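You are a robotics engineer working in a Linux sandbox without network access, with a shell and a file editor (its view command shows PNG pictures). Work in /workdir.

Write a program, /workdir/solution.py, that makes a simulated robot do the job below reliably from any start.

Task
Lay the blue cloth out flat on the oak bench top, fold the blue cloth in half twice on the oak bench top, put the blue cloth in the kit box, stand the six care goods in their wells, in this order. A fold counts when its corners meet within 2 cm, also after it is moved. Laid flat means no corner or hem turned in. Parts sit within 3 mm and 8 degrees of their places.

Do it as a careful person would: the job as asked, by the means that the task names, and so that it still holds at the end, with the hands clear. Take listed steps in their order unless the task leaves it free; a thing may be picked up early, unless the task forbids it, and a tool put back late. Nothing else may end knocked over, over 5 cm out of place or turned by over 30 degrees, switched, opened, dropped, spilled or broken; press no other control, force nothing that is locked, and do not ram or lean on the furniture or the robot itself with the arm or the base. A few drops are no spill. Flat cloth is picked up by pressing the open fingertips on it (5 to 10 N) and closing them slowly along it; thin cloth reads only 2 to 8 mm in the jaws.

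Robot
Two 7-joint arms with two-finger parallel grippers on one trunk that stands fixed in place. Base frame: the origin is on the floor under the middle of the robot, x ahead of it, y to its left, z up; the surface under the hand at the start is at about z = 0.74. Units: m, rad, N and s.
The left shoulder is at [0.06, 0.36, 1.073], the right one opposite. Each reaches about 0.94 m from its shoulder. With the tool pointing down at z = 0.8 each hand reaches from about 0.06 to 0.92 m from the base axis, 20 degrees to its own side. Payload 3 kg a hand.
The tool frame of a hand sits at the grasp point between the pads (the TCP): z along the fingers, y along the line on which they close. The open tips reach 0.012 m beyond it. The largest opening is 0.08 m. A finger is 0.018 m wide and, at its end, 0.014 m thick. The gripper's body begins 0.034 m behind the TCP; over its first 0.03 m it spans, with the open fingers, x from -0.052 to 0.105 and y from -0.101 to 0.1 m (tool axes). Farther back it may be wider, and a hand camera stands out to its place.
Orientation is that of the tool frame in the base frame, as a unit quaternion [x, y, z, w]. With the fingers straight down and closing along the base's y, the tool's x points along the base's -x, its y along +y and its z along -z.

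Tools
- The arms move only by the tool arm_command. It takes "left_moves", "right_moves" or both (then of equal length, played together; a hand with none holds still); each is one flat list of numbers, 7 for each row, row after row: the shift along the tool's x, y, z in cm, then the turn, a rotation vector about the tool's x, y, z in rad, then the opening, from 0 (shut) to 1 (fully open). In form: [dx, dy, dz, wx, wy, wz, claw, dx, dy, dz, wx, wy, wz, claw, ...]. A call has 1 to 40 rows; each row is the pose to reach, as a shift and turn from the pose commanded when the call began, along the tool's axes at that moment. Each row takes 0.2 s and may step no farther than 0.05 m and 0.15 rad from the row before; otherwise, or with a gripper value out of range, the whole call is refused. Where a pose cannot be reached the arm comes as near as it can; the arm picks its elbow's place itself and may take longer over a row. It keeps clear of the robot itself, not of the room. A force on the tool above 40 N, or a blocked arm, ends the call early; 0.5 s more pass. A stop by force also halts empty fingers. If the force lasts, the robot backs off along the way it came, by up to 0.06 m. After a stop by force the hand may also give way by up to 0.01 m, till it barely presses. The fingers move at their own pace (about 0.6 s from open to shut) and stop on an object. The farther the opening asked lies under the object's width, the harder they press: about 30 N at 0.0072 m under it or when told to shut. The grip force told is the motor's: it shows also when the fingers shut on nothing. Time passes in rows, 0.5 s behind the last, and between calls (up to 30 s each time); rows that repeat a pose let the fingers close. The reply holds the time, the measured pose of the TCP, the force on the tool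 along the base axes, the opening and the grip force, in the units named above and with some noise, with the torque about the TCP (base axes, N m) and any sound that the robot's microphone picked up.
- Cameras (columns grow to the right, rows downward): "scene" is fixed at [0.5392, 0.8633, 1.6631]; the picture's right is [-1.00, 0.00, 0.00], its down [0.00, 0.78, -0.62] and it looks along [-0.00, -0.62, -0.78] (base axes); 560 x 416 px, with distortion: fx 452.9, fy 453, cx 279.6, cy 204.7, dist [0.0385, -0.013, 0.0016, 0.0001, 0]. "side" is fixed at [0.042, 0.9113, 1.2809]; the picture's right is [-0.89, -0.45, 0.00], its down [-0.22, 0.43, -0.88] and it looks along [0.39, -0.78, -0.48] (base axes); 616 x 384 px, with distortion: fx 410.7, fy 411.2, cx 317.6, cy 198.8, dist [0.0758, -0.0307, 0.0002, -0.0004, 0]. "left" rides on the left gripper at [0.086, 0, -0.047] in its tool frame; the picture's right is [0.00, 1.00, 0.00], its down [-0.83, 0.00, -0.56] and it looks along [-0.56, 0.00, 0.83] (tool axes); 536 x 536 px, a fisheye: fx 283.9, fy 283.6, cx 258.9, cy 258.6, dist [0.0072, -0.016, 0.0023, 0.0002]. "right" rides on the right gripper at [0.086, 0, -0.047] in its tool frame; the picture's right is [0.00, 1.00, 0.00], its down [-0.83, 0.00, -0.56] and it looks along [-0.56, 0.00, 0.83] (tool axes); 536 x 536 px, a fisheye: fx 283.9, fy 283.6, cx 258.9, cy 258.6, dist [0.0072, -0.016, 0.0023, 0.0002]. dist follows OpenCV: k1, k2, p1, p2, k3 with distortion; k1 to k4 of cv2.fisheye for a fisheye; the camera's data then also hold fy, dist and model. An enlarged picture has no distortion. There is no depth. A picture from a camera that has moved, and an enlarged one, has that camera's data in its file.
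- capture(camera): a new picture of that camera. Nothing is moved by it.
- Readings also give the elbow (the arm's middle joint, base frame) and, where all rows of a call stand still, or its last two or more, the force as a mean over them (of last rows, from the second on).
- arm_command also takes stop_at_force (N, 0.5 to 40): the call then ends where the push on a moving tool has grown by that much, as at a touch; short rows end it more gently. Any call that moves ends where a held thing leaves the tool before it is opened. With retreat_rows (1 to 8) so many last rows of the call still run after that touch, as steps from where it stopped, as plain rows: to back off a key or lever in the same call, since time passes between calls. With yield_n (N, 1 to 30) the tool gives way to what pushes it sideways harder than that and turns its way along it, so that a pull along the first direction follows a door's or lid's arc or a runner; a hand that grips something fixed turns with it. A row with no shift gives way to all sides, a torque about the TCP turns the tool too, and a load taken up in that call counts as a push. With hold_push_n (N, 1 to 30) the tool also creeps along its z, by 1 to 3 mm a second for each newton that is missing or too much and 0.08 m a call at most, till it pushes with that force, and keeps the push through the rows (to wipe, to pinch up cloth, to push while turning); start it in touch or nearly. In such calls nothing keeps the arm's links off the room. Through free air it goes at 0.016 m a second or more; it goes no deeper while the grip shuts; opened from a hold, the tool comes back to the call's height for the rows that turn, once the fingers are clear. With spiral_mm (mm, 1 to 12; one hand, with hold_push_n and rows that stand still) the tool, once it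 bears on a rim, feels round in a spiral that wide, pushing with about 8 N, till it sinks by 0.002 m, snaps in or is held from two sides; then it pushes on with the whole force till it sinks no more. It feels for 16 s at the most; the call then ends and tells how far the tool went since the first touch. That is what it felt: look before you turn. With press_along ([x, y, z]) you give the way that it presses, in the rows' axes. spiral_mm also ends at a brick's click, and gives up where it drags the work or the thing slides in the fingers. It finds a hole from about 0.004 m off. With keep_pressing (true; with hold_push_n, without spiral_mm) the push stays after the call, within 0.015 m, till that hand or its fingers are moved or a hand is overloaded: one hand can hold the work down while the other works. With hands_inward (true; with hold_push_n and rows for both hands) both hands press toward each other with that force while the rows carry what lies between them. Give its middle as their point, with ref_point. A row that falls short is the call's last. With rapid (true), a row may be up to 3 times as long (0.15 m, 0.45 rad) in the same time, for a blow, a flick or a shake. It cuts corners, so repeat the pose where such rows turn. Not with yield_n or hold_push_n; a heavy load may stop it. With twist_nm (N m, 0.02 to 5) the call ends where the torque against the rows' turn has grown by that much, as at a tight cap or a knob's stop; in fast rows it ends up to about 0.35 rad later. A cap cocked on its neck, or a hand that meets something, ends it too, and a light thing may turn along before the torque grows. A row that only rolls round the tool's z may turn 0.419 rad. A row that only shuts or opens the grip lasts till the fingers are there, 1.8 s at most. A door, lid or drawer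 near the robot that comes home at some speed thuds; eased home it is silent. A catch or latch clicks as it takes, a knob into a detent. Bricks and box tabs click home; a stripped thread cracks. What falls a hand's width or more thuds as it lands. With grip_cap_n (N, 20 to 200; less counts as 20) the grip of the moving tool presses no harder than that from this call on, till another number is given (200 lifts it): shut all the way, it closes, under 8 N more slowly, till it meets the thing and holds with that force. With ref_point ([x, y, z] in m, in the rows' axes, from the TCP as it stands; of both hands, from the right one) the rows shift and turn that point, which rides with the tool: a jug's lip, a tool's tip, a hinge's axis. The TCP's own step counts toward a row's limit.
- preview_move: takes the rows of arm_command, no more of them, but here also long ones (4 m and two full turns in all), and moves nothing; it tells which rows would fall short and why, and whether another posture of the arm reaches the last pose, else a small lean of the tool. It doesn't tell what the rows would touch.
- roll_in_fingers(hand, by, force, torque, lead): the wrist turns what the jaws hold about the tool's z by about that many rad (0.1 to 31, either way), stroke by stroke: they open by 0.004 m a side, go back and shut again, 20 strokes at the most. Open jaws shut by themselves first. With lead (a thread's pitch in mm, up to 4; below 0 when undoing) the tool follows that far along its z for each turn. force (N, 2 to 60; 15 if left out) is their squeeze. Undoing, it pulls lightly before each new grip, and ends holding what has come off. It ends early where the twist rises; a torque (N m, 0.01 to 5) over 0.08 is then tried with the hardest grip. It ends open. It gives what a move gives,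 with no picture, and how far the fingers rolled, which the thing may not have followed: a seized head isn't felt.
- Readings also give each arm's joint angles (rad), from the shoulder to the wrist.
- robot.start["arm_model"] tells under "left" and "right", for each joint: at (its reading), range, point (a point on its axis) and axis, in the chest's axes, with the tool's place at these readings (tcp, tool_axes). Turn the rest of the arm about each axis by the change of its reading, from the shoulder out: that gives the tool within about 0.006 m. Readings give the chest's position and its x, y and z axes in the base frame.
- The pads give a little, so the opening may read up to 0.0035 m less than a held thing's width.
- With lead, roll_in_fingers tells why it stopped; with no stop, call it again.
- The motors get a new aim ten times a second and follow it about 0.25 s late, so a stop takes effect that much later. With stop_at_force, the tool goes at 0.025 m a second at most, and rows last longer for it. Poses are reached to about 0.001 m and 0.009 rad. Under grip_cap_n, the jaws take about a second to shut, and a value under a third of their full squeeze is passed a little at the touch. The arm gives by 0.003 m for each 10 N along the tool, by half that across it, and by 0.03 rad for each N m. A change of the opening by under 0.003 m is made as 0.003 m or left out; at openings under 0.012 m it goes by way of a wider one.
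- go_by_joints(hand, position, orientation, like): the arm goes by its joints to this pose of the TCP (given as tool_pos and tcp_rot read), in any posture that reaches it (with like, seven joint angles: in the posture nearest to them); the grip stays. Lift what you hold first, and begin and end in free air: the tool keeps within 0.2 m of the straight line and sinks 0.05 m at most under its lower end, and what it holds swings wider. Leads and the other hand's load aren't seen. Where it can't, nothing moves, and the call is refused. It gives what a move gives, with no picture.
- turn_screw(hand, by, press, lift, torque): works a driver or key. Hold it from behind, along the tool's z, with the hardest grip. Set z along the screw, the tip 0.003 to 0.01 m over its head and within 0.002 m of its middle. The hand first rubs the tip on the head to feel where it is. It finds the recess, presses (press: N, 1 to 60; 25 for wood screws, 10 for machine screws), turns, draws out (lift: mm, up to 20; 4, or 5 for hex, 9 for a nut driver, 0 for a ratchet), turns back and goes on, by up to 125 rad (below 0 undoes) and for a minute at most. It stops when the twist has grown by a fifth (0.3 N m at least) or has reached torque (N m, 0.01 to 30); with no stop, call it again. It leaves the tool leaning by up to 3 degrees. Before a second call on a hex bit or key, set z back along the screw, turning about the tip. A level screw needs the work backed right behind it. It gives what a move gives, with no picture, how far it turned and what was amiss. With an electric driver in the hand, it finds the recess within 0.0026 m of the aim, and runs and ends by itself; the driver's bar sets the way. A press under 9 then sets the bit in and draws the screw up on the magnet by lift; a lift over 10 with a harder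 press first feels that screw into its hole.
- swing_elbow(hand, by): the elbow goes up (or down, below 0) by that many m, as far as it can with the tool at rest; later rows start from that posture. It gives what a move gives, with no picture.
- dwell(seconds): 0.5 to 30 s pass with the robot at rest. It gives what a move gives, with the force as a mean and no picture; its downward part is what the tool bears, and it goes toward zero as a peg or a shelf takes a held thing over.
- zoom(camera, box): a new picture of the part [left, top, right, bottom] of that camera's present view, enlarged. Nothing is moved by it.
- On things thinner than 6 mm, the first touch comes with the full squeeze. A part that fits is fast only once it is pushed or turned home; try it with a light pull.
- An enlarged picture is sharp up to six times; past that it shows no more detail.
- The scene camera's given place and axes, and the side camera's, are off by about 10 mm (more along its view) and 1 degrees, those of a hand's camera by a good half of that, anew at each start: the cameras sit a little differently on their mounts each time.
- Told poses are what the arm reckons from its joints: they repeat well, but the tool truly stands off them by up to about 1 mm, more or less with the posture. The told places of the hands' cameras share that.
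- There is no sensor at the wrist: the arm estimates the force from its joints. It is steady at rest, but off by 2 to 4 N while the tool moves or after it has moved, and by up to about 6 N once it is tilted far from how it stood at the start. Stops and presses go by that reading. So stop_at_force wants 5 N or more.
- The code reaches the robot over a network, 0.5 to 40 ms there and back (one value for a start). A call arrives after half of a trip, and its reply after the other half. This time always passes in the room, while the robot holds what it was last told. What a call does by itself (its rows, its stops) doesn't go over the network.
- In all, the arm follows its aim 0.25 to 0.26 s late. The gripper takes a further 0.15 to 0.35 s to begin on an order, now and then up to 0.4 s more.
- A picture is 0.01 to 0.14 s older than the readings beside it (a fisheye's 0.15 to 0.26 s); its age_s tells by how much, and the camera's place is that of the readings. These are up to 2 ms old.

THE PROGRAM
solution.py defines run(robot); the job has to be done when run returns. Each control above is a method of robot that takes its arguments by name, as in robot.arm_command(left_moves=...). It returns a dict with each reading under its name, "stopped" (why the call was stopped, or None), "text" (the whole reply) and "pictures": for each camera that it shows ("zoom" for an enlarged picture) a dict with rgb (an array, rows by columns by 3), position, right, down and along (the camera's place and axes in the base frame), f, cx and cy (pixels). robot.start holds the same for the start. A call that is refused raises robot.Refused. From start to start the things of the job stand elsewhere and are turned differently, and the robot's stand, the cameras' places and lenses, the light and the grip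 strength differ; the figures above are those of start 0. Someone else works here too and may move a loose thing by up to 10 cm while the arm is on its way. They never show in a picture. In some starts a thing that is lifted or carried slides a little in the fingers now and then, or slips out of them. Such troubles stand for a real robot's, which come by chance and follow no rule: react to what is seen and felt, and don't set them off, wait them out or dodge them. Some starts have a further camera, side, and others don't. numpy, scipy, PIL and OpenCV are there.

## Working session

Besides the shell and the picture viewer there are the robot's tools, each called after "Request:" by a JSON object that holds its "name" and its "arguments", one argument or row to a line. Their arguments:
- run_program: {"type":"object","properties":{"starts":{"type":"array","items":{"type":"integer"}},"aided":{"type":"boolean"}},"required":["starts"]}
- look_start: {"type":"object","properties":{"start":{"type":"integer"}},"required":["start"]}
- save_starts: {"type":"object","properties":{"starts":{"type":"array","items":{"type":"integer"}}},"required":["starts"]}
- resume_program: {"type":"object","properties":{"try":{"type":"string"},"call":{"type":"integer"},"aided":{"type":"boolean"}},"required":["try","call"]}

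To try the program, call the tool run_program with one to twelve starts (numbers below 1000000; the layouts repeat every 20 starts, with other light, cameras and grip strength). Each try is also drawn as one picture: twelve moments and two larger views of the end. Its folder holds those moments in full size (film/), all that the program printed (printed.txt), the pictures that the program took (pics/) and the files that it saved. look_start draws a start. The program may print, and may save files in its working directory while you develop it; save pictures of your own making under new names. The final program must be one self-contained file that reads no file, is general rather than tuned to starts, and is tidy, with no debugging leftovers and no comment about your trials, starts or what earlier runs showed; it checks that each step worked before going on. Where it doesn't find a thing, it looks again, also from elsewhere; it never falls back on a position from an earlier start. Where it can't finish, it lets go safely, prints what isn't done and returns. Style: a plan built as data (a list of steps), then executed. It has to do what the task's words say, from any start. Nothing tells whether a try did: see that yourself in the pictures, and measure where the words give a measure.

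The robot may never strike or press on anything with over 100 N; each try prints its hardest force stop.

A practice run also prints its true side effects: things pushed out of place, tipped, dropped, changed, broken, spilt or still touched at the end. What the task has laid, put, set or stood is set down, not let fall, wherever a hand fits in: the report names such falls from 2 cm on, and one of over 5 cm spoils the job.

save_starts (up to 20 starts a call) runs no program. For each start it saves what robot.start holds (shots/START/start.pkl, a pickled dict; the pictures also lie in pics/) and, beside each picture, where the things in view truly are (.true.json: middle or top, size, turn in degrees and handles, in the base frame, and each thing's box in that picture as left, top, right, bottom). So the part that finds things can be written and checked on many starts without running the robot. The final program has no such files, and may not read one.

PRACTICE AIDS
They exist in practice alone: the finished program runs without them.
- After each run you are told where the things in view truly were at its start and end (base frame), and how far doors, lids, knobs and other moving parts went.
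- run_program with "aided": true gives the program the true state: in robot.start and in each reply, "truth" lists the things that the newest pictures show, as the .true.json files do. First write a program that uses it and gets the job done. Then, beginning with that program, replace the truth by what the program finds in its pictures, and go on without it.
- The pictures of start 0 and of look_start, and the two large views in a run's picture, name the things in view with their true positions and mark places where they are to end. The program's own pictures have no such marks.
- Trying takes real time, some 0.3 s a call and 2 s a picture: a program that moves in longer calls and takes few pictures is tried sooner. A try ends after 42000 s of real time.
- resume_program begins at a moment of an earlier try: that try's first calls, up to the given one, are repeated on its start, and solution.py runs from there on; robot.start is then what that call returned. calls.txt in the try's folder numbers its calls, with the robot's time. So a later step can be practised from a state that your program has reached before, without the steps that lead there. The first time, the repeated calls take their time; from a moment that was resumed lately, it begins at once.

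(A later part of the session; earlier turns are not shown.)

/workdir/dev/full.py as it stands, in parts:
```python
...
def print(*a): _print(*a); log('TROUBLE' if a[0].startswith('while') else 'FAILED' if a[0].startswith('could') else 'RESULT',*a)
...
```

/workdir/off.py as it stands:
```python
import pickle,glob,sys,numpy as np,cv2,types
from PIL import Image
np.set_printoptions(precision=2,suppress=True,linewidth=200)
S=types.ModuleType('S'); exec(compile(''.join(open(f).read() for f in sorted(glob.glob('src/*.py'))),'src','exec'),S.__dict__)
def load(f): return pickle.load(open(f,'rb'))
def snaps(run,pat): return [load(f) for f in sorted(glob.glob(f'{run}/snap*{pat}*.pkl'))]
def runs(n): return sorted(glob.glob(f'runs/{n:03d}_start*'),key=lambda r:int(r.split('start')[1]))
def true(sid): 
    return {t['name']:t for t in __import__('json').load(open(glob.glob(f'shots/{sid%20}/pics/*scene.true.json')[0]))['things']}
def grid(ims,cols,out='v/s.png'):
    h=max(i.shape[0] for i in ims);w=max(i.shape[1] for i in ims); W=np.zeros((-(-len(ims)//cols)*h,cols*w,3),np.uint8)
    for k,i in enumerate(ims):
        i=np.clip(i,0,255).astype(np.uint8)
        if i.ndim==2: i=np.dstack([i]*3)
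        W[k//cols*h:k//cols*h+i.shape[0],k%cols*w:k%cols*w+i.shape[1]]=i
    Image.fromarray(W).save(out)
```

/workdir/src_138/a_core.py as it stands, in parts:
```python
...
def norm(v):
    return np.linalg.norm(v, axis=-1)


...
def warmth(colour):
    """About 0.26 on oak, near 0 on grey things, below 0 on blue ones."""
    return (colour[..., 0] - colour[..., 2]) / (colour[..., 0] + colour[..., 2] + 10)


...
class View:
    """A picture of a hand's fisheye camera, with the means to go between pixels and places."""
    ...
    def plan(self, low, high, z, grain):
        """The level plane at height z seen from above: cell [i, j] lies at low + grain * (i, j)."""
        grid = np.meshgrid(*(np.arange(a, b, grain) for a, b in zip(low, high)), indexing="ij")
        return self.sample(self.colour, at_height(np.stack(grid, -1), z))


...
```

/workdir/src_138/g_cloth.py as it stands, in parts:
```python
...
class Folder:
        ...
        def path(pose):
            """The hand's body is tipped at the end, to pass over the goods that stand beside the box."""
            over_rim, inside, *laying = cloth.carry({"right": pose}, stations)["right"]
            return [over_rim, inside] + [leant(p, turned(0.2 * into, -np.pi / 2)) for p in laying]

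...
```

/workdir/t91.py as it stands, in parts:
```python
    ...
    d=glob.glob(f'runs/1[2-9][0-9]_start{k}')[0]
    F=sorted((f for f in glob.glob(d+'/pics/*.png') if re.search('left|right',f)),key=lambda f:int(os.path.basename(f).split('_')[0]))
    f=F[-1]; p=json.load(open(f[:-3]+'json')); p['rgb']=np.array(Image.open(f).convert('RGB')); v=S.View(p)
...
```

View /workdir/v/s.png

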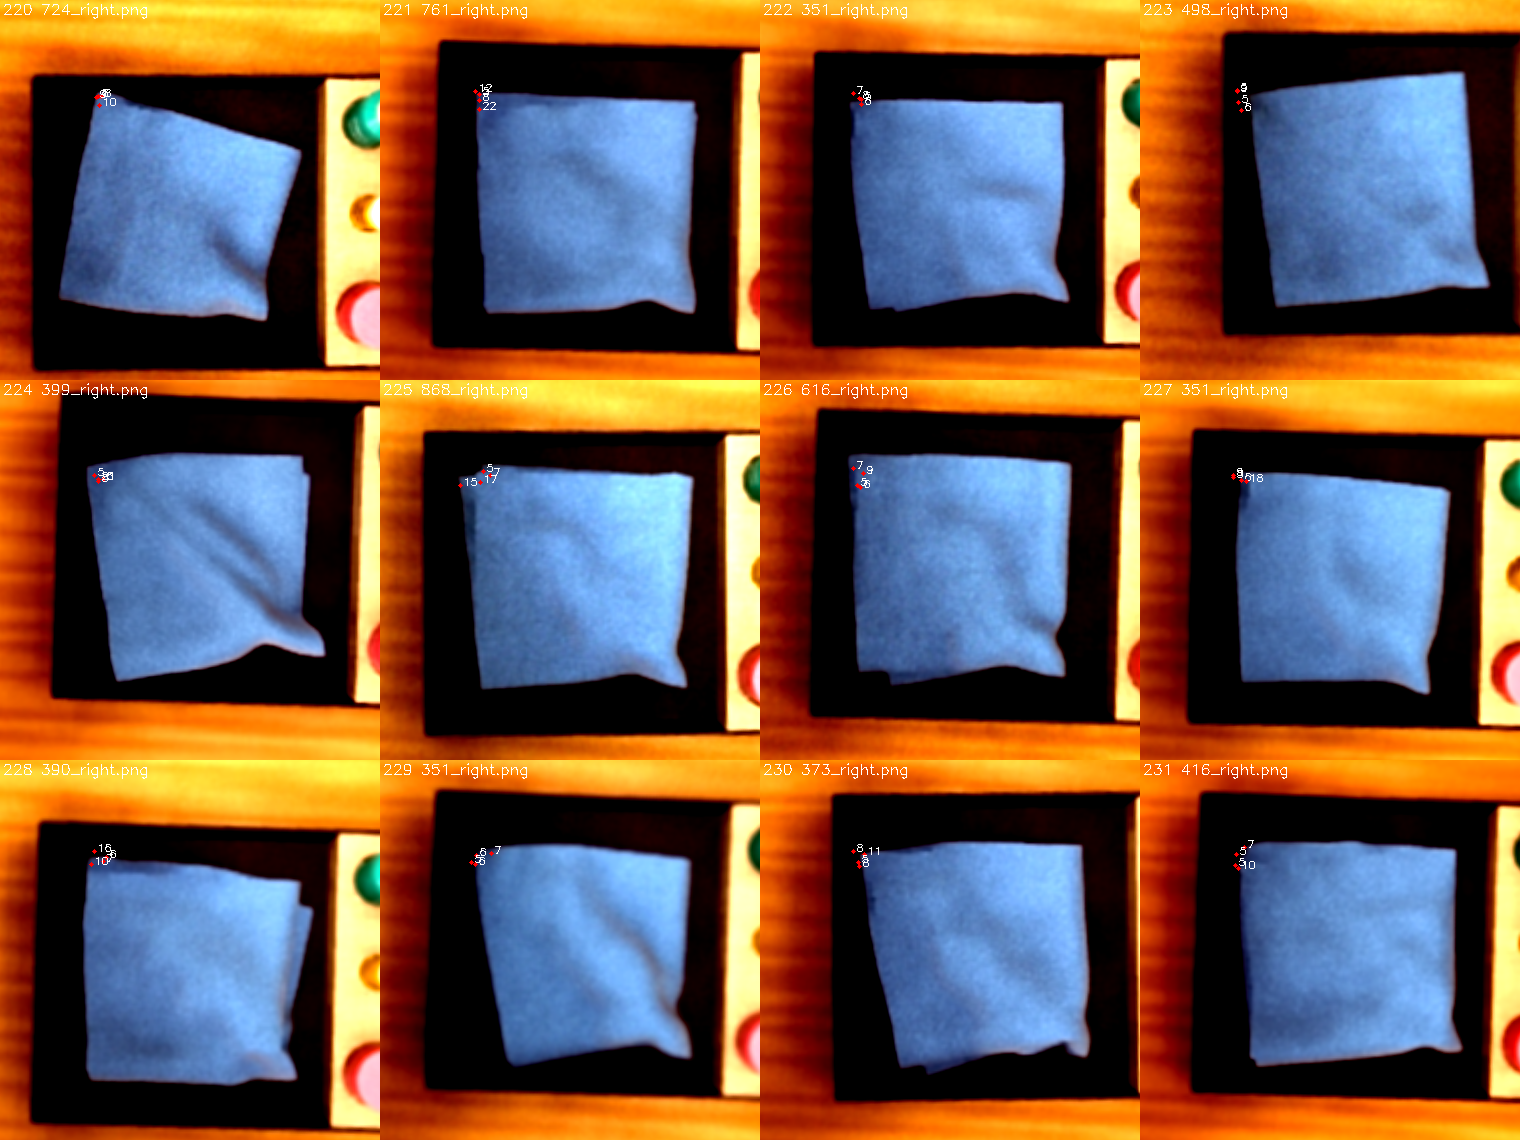

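```bash
cd /workdir && cat > t92.py <<'E'
from off import *
import json,re,os
ims=[]
for k,m in ((228,(0.449,-0.12)),(225,(0.557,-0.128))):
    d=f'runs/138_start{k}'
    F=sorted((f for f in glob.glob(d+'/pics/*.png') if re.search('right',f)),key=lambda f:int(os.path.basename(f).split('_')[0]))
    f=F[-1]; p=json.load(open(f[:-3]+'json')); p['rgb']=np.array(Image.open(f).convert('RGB')); v=S.View(p)
    m=np.array(m); h=.1; N=800; g=2*h/N
    im=v.plan(m-h,m+h,.748,g)[:N,:N]; b=S.warmth(im)<-.2; med=np.median(im[b],0); im=np.clip((im-med)*2.5+[90,130,190],0,255).astype(np.uint8)
    im=np.ascontiguousarray(im[::-1,::-1])
    for t in range(0,N,40):
        for u in range(0,N,40): cv2.circle(im,(t,u),1,(255,255,0),-1)
    cv2.putText(im,f'{k} dots 10 mm',(2,14),0,.5,(255,255,255),1); ims.append(im)
grid(ims,2)
E
python3 t92.py
python3 - <<'E'
import numpy as np
# box middle, box turn, then bottle, wax, jar, brush, reel, vial (true end places)
R={220:((.6,-.271),-90,[(.664,-.34),(.606,-.339),(.542,-.339),(.663,-.391),(.606,-.391),(.542,-.392)]),
221:((.65,-.376),-91,[(.713,-.446),(.655,-.444),(.59,-.443),(.711,-.498),(.653,-.496),(.59,-.495)]),
222:((.498,-.319),-90,[(.561,-.387),(.505,-.387),(.44,-.387),(.561,-.44),(.504,-.438),(.439,-.439)]),
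223:((.601,-.221),-90,[(.664,-.289),(.607,-.289),(.543,-.289),(.665,-.341),(.606,-.34),(.543,-.341)]),
224:((.655,-.315),-92,[(.717,-.386),(.659,-.383),(.595,-.381),(.714,-.439),(.656,-.435),(.593,-.433)]),
225:((.551,-.178),-90,[(.615,-.247),(.558,-.246),(.494,-.246),(.616,-.297),(.558,-.298),(.493,-.299)]),
226:((.499,-.315),-92,[(.56,-.384),(.502,-.383),(.439,-.381),(.558,-.438),(.5,-.435),(.436,-.432)]),
227:((.501,-.324),-92,[(.562,-.393),(.504,-.392),(.441,-.39),(.561,-.445),(.503,-.444),(.44,-.442)]),
228:((.448,-.17),-91,[(.51,-.239),(.452,-.238),(.388,-.236),(.508,-.292),(.451,-.29),(.387,-.288)]),
229:((.55,-.318),-92,[(.611,-.388),(.553,-.386),(.49,-.384),(.61,-.44),(.552,-.438),(.488,-.436)]),
230:((.65,-.37),-90,[(.714,-.438),(.656,-.439),(.593,-.438),(.715,-.49),(.657,-.491),(.592,-.491)]),
231:((.549,-.369),-92,[(.611,-.44),(.554,-.437),(.489,-.436),(.609,-.491),(.552,-.49),(.488,-.487)])}
L=[]
for k,(m,t,P) in R.items():
    a=np.radians(t+90); L.append((np.array(P)-m)@np.array([[np.cos(a),-np.sin(a)],[np.sin(a),np.cos(a)]]))
L=np.array(L); d=np.linalg.norm(L-np.median(L,0),axis=2)*1000
print(dict(zip(R,d.max(1).round(1).tolist())))
E
```

```text
{220: 1.0, 221: 1.2, 222: 1.2, 223: 1.4, 224: 1.9, 225: 1.7, 226: 1.3, 227: 1.3, 228: 1.8, 229: 0.6, 230: 1.5, 231: 1.5}
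```

View /workdir/v/s.png

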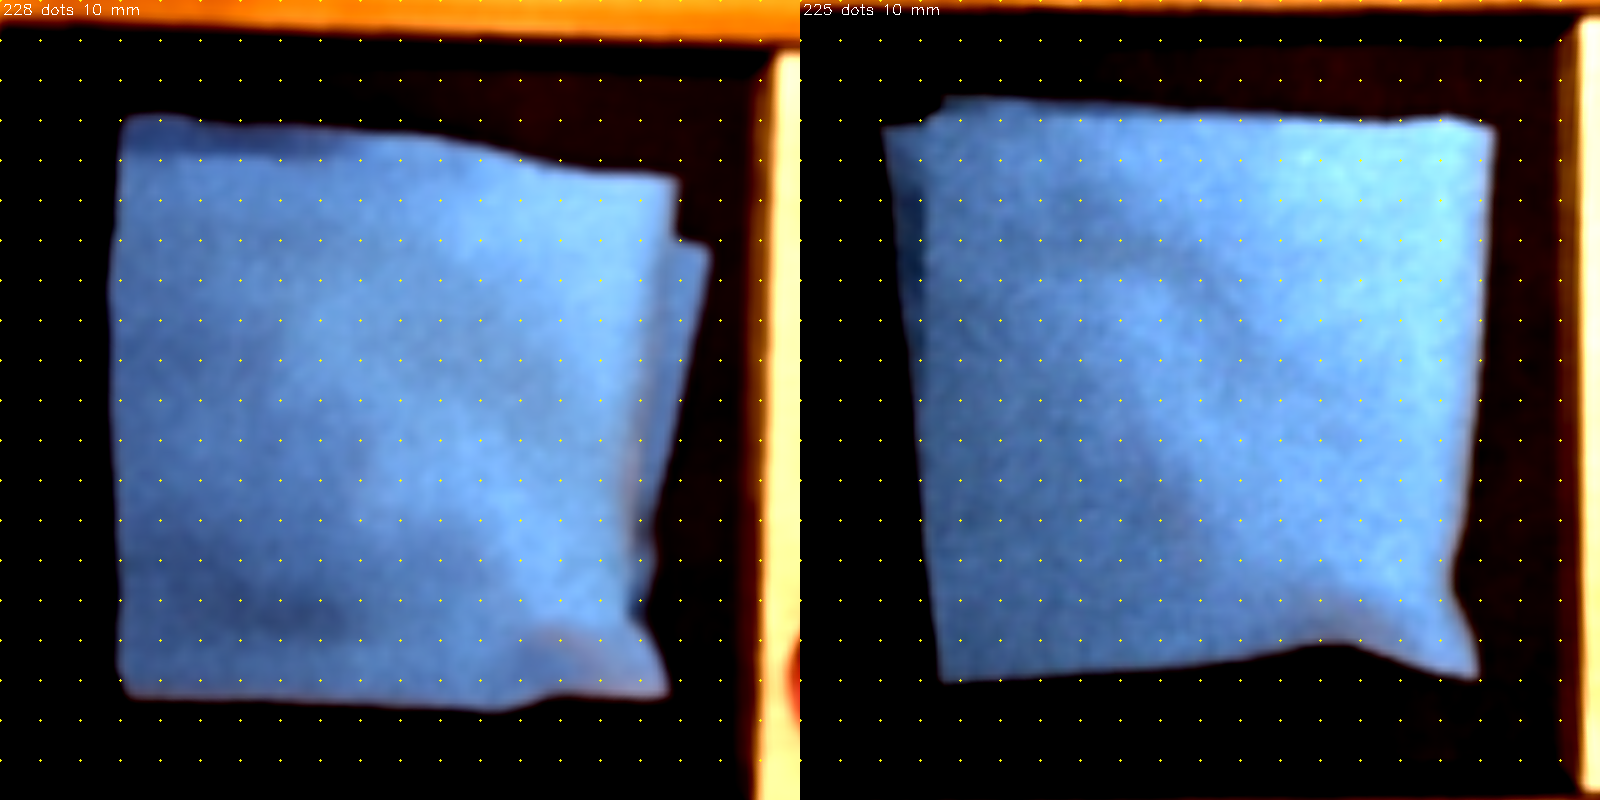

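View /workdir/runs/138_start228/film.png

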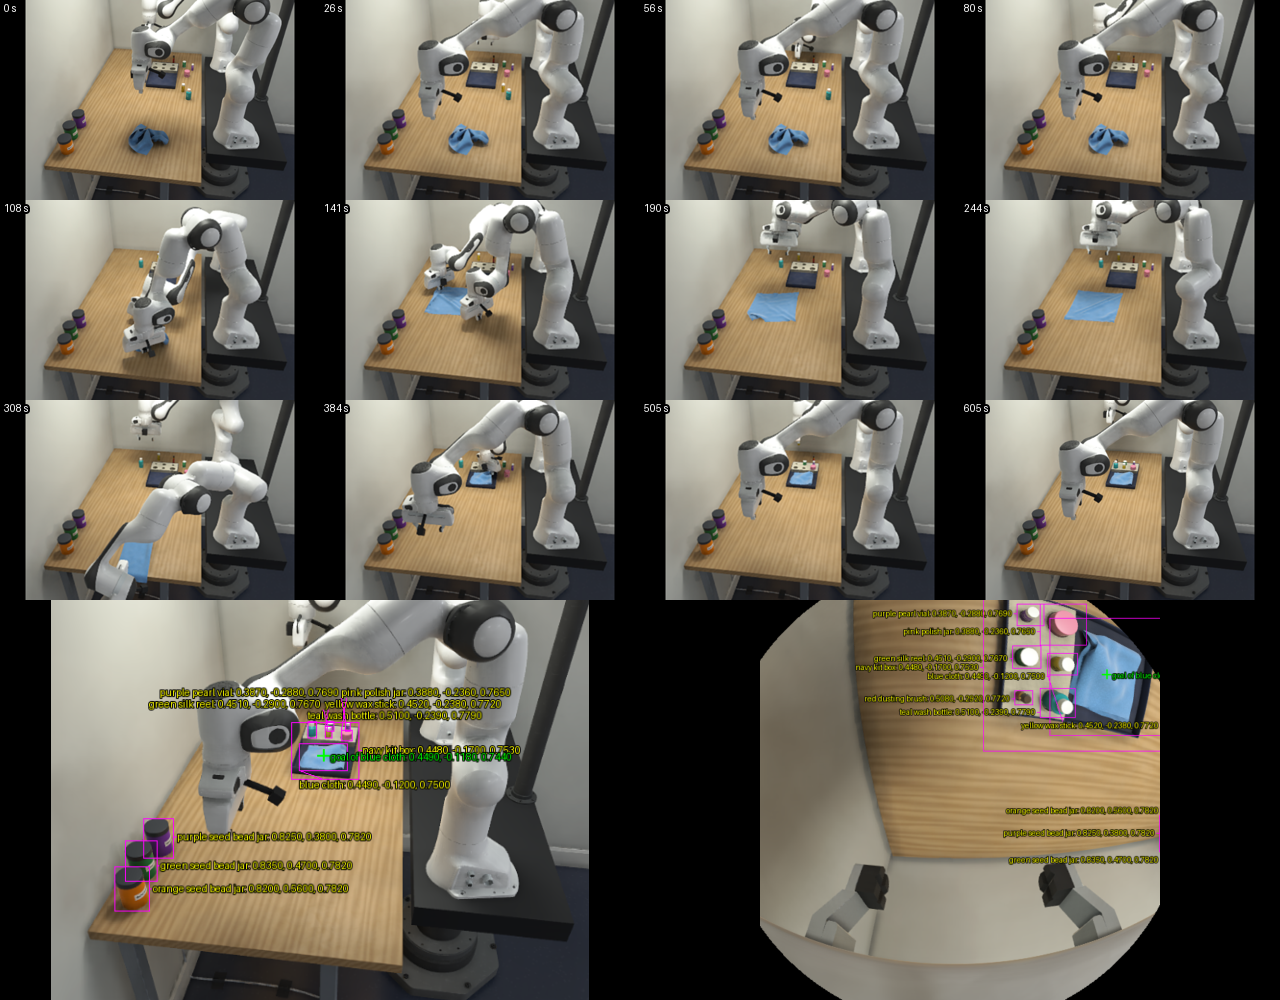

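```bash
cd /workdir && cat > t93.py <<'E'
from off import *
import json,re,os
B={220:(.6,-.271),221:(.65,-.376),222:(.498,-.319),223:(.601,-.221),224:(.655,-.315),225:(.551,-.178),226:(.499,-.315),227:(.501,-.324),228:(.448,-.17),229:(.55,-.318),230:(.65,-.37),231:(.549,-.369)}
ims=[]
for k,m in B.items():
    F=sorted(glob.glob(f'runs/138_start{k}/pics/*_right.png'),key=lambda f:int(os.path.basename(f).split('_')[0]))
    f=F[-2]; p=json.load(open(f[:-3]+'json')); p['rgb']=np.array(Image.open(f).convert('RGB')); v=S.View(p)
    m=np.array(m)-[0,.095]; h=.11; N=380
    im=np.ascontiguousarray(np.clip(v.plan(m-h,m+h,.775,2*h/N)[:N,:N],0,255).astype(np.uint8)[::-1,::-1])
    cv2.putText(im,str(k),(2,16),0,.6,(255,0,0),2); ims.append(im)
grid(ims,4)
E
python3 t93.py; cmp solution.py good_138.py && echo "solution.py is the tested build"; grep -n "^import\|^from" solution.py; grep -c "" solution.py
```

```text
solution.py is the tested build
2:from collections import Counter, namedtuple
3:from contextlib import suppress
4:from functools import partial
5:from itertools import chain, permutations, product
7:import cv2
8:import numpy as np
9:from scipy.optimize import least_squares, minimize
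10:from scipy.spatial.transform import Rotation
2076
```

View /workdir/v/s.png

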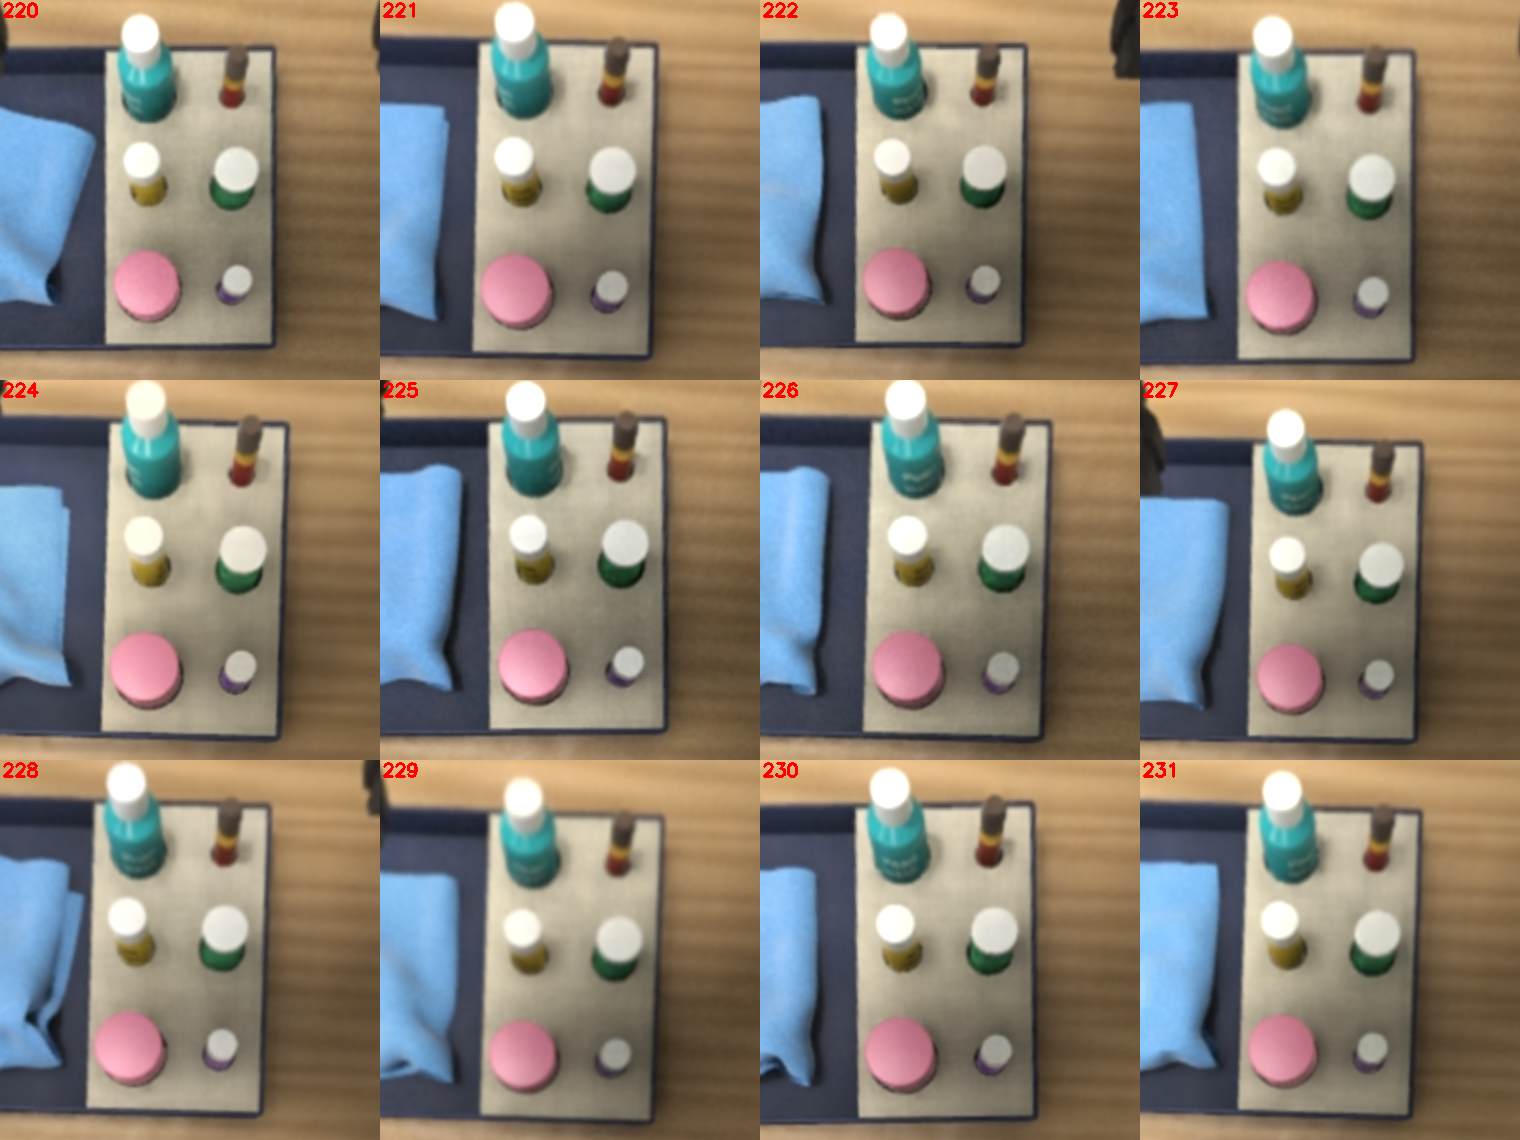

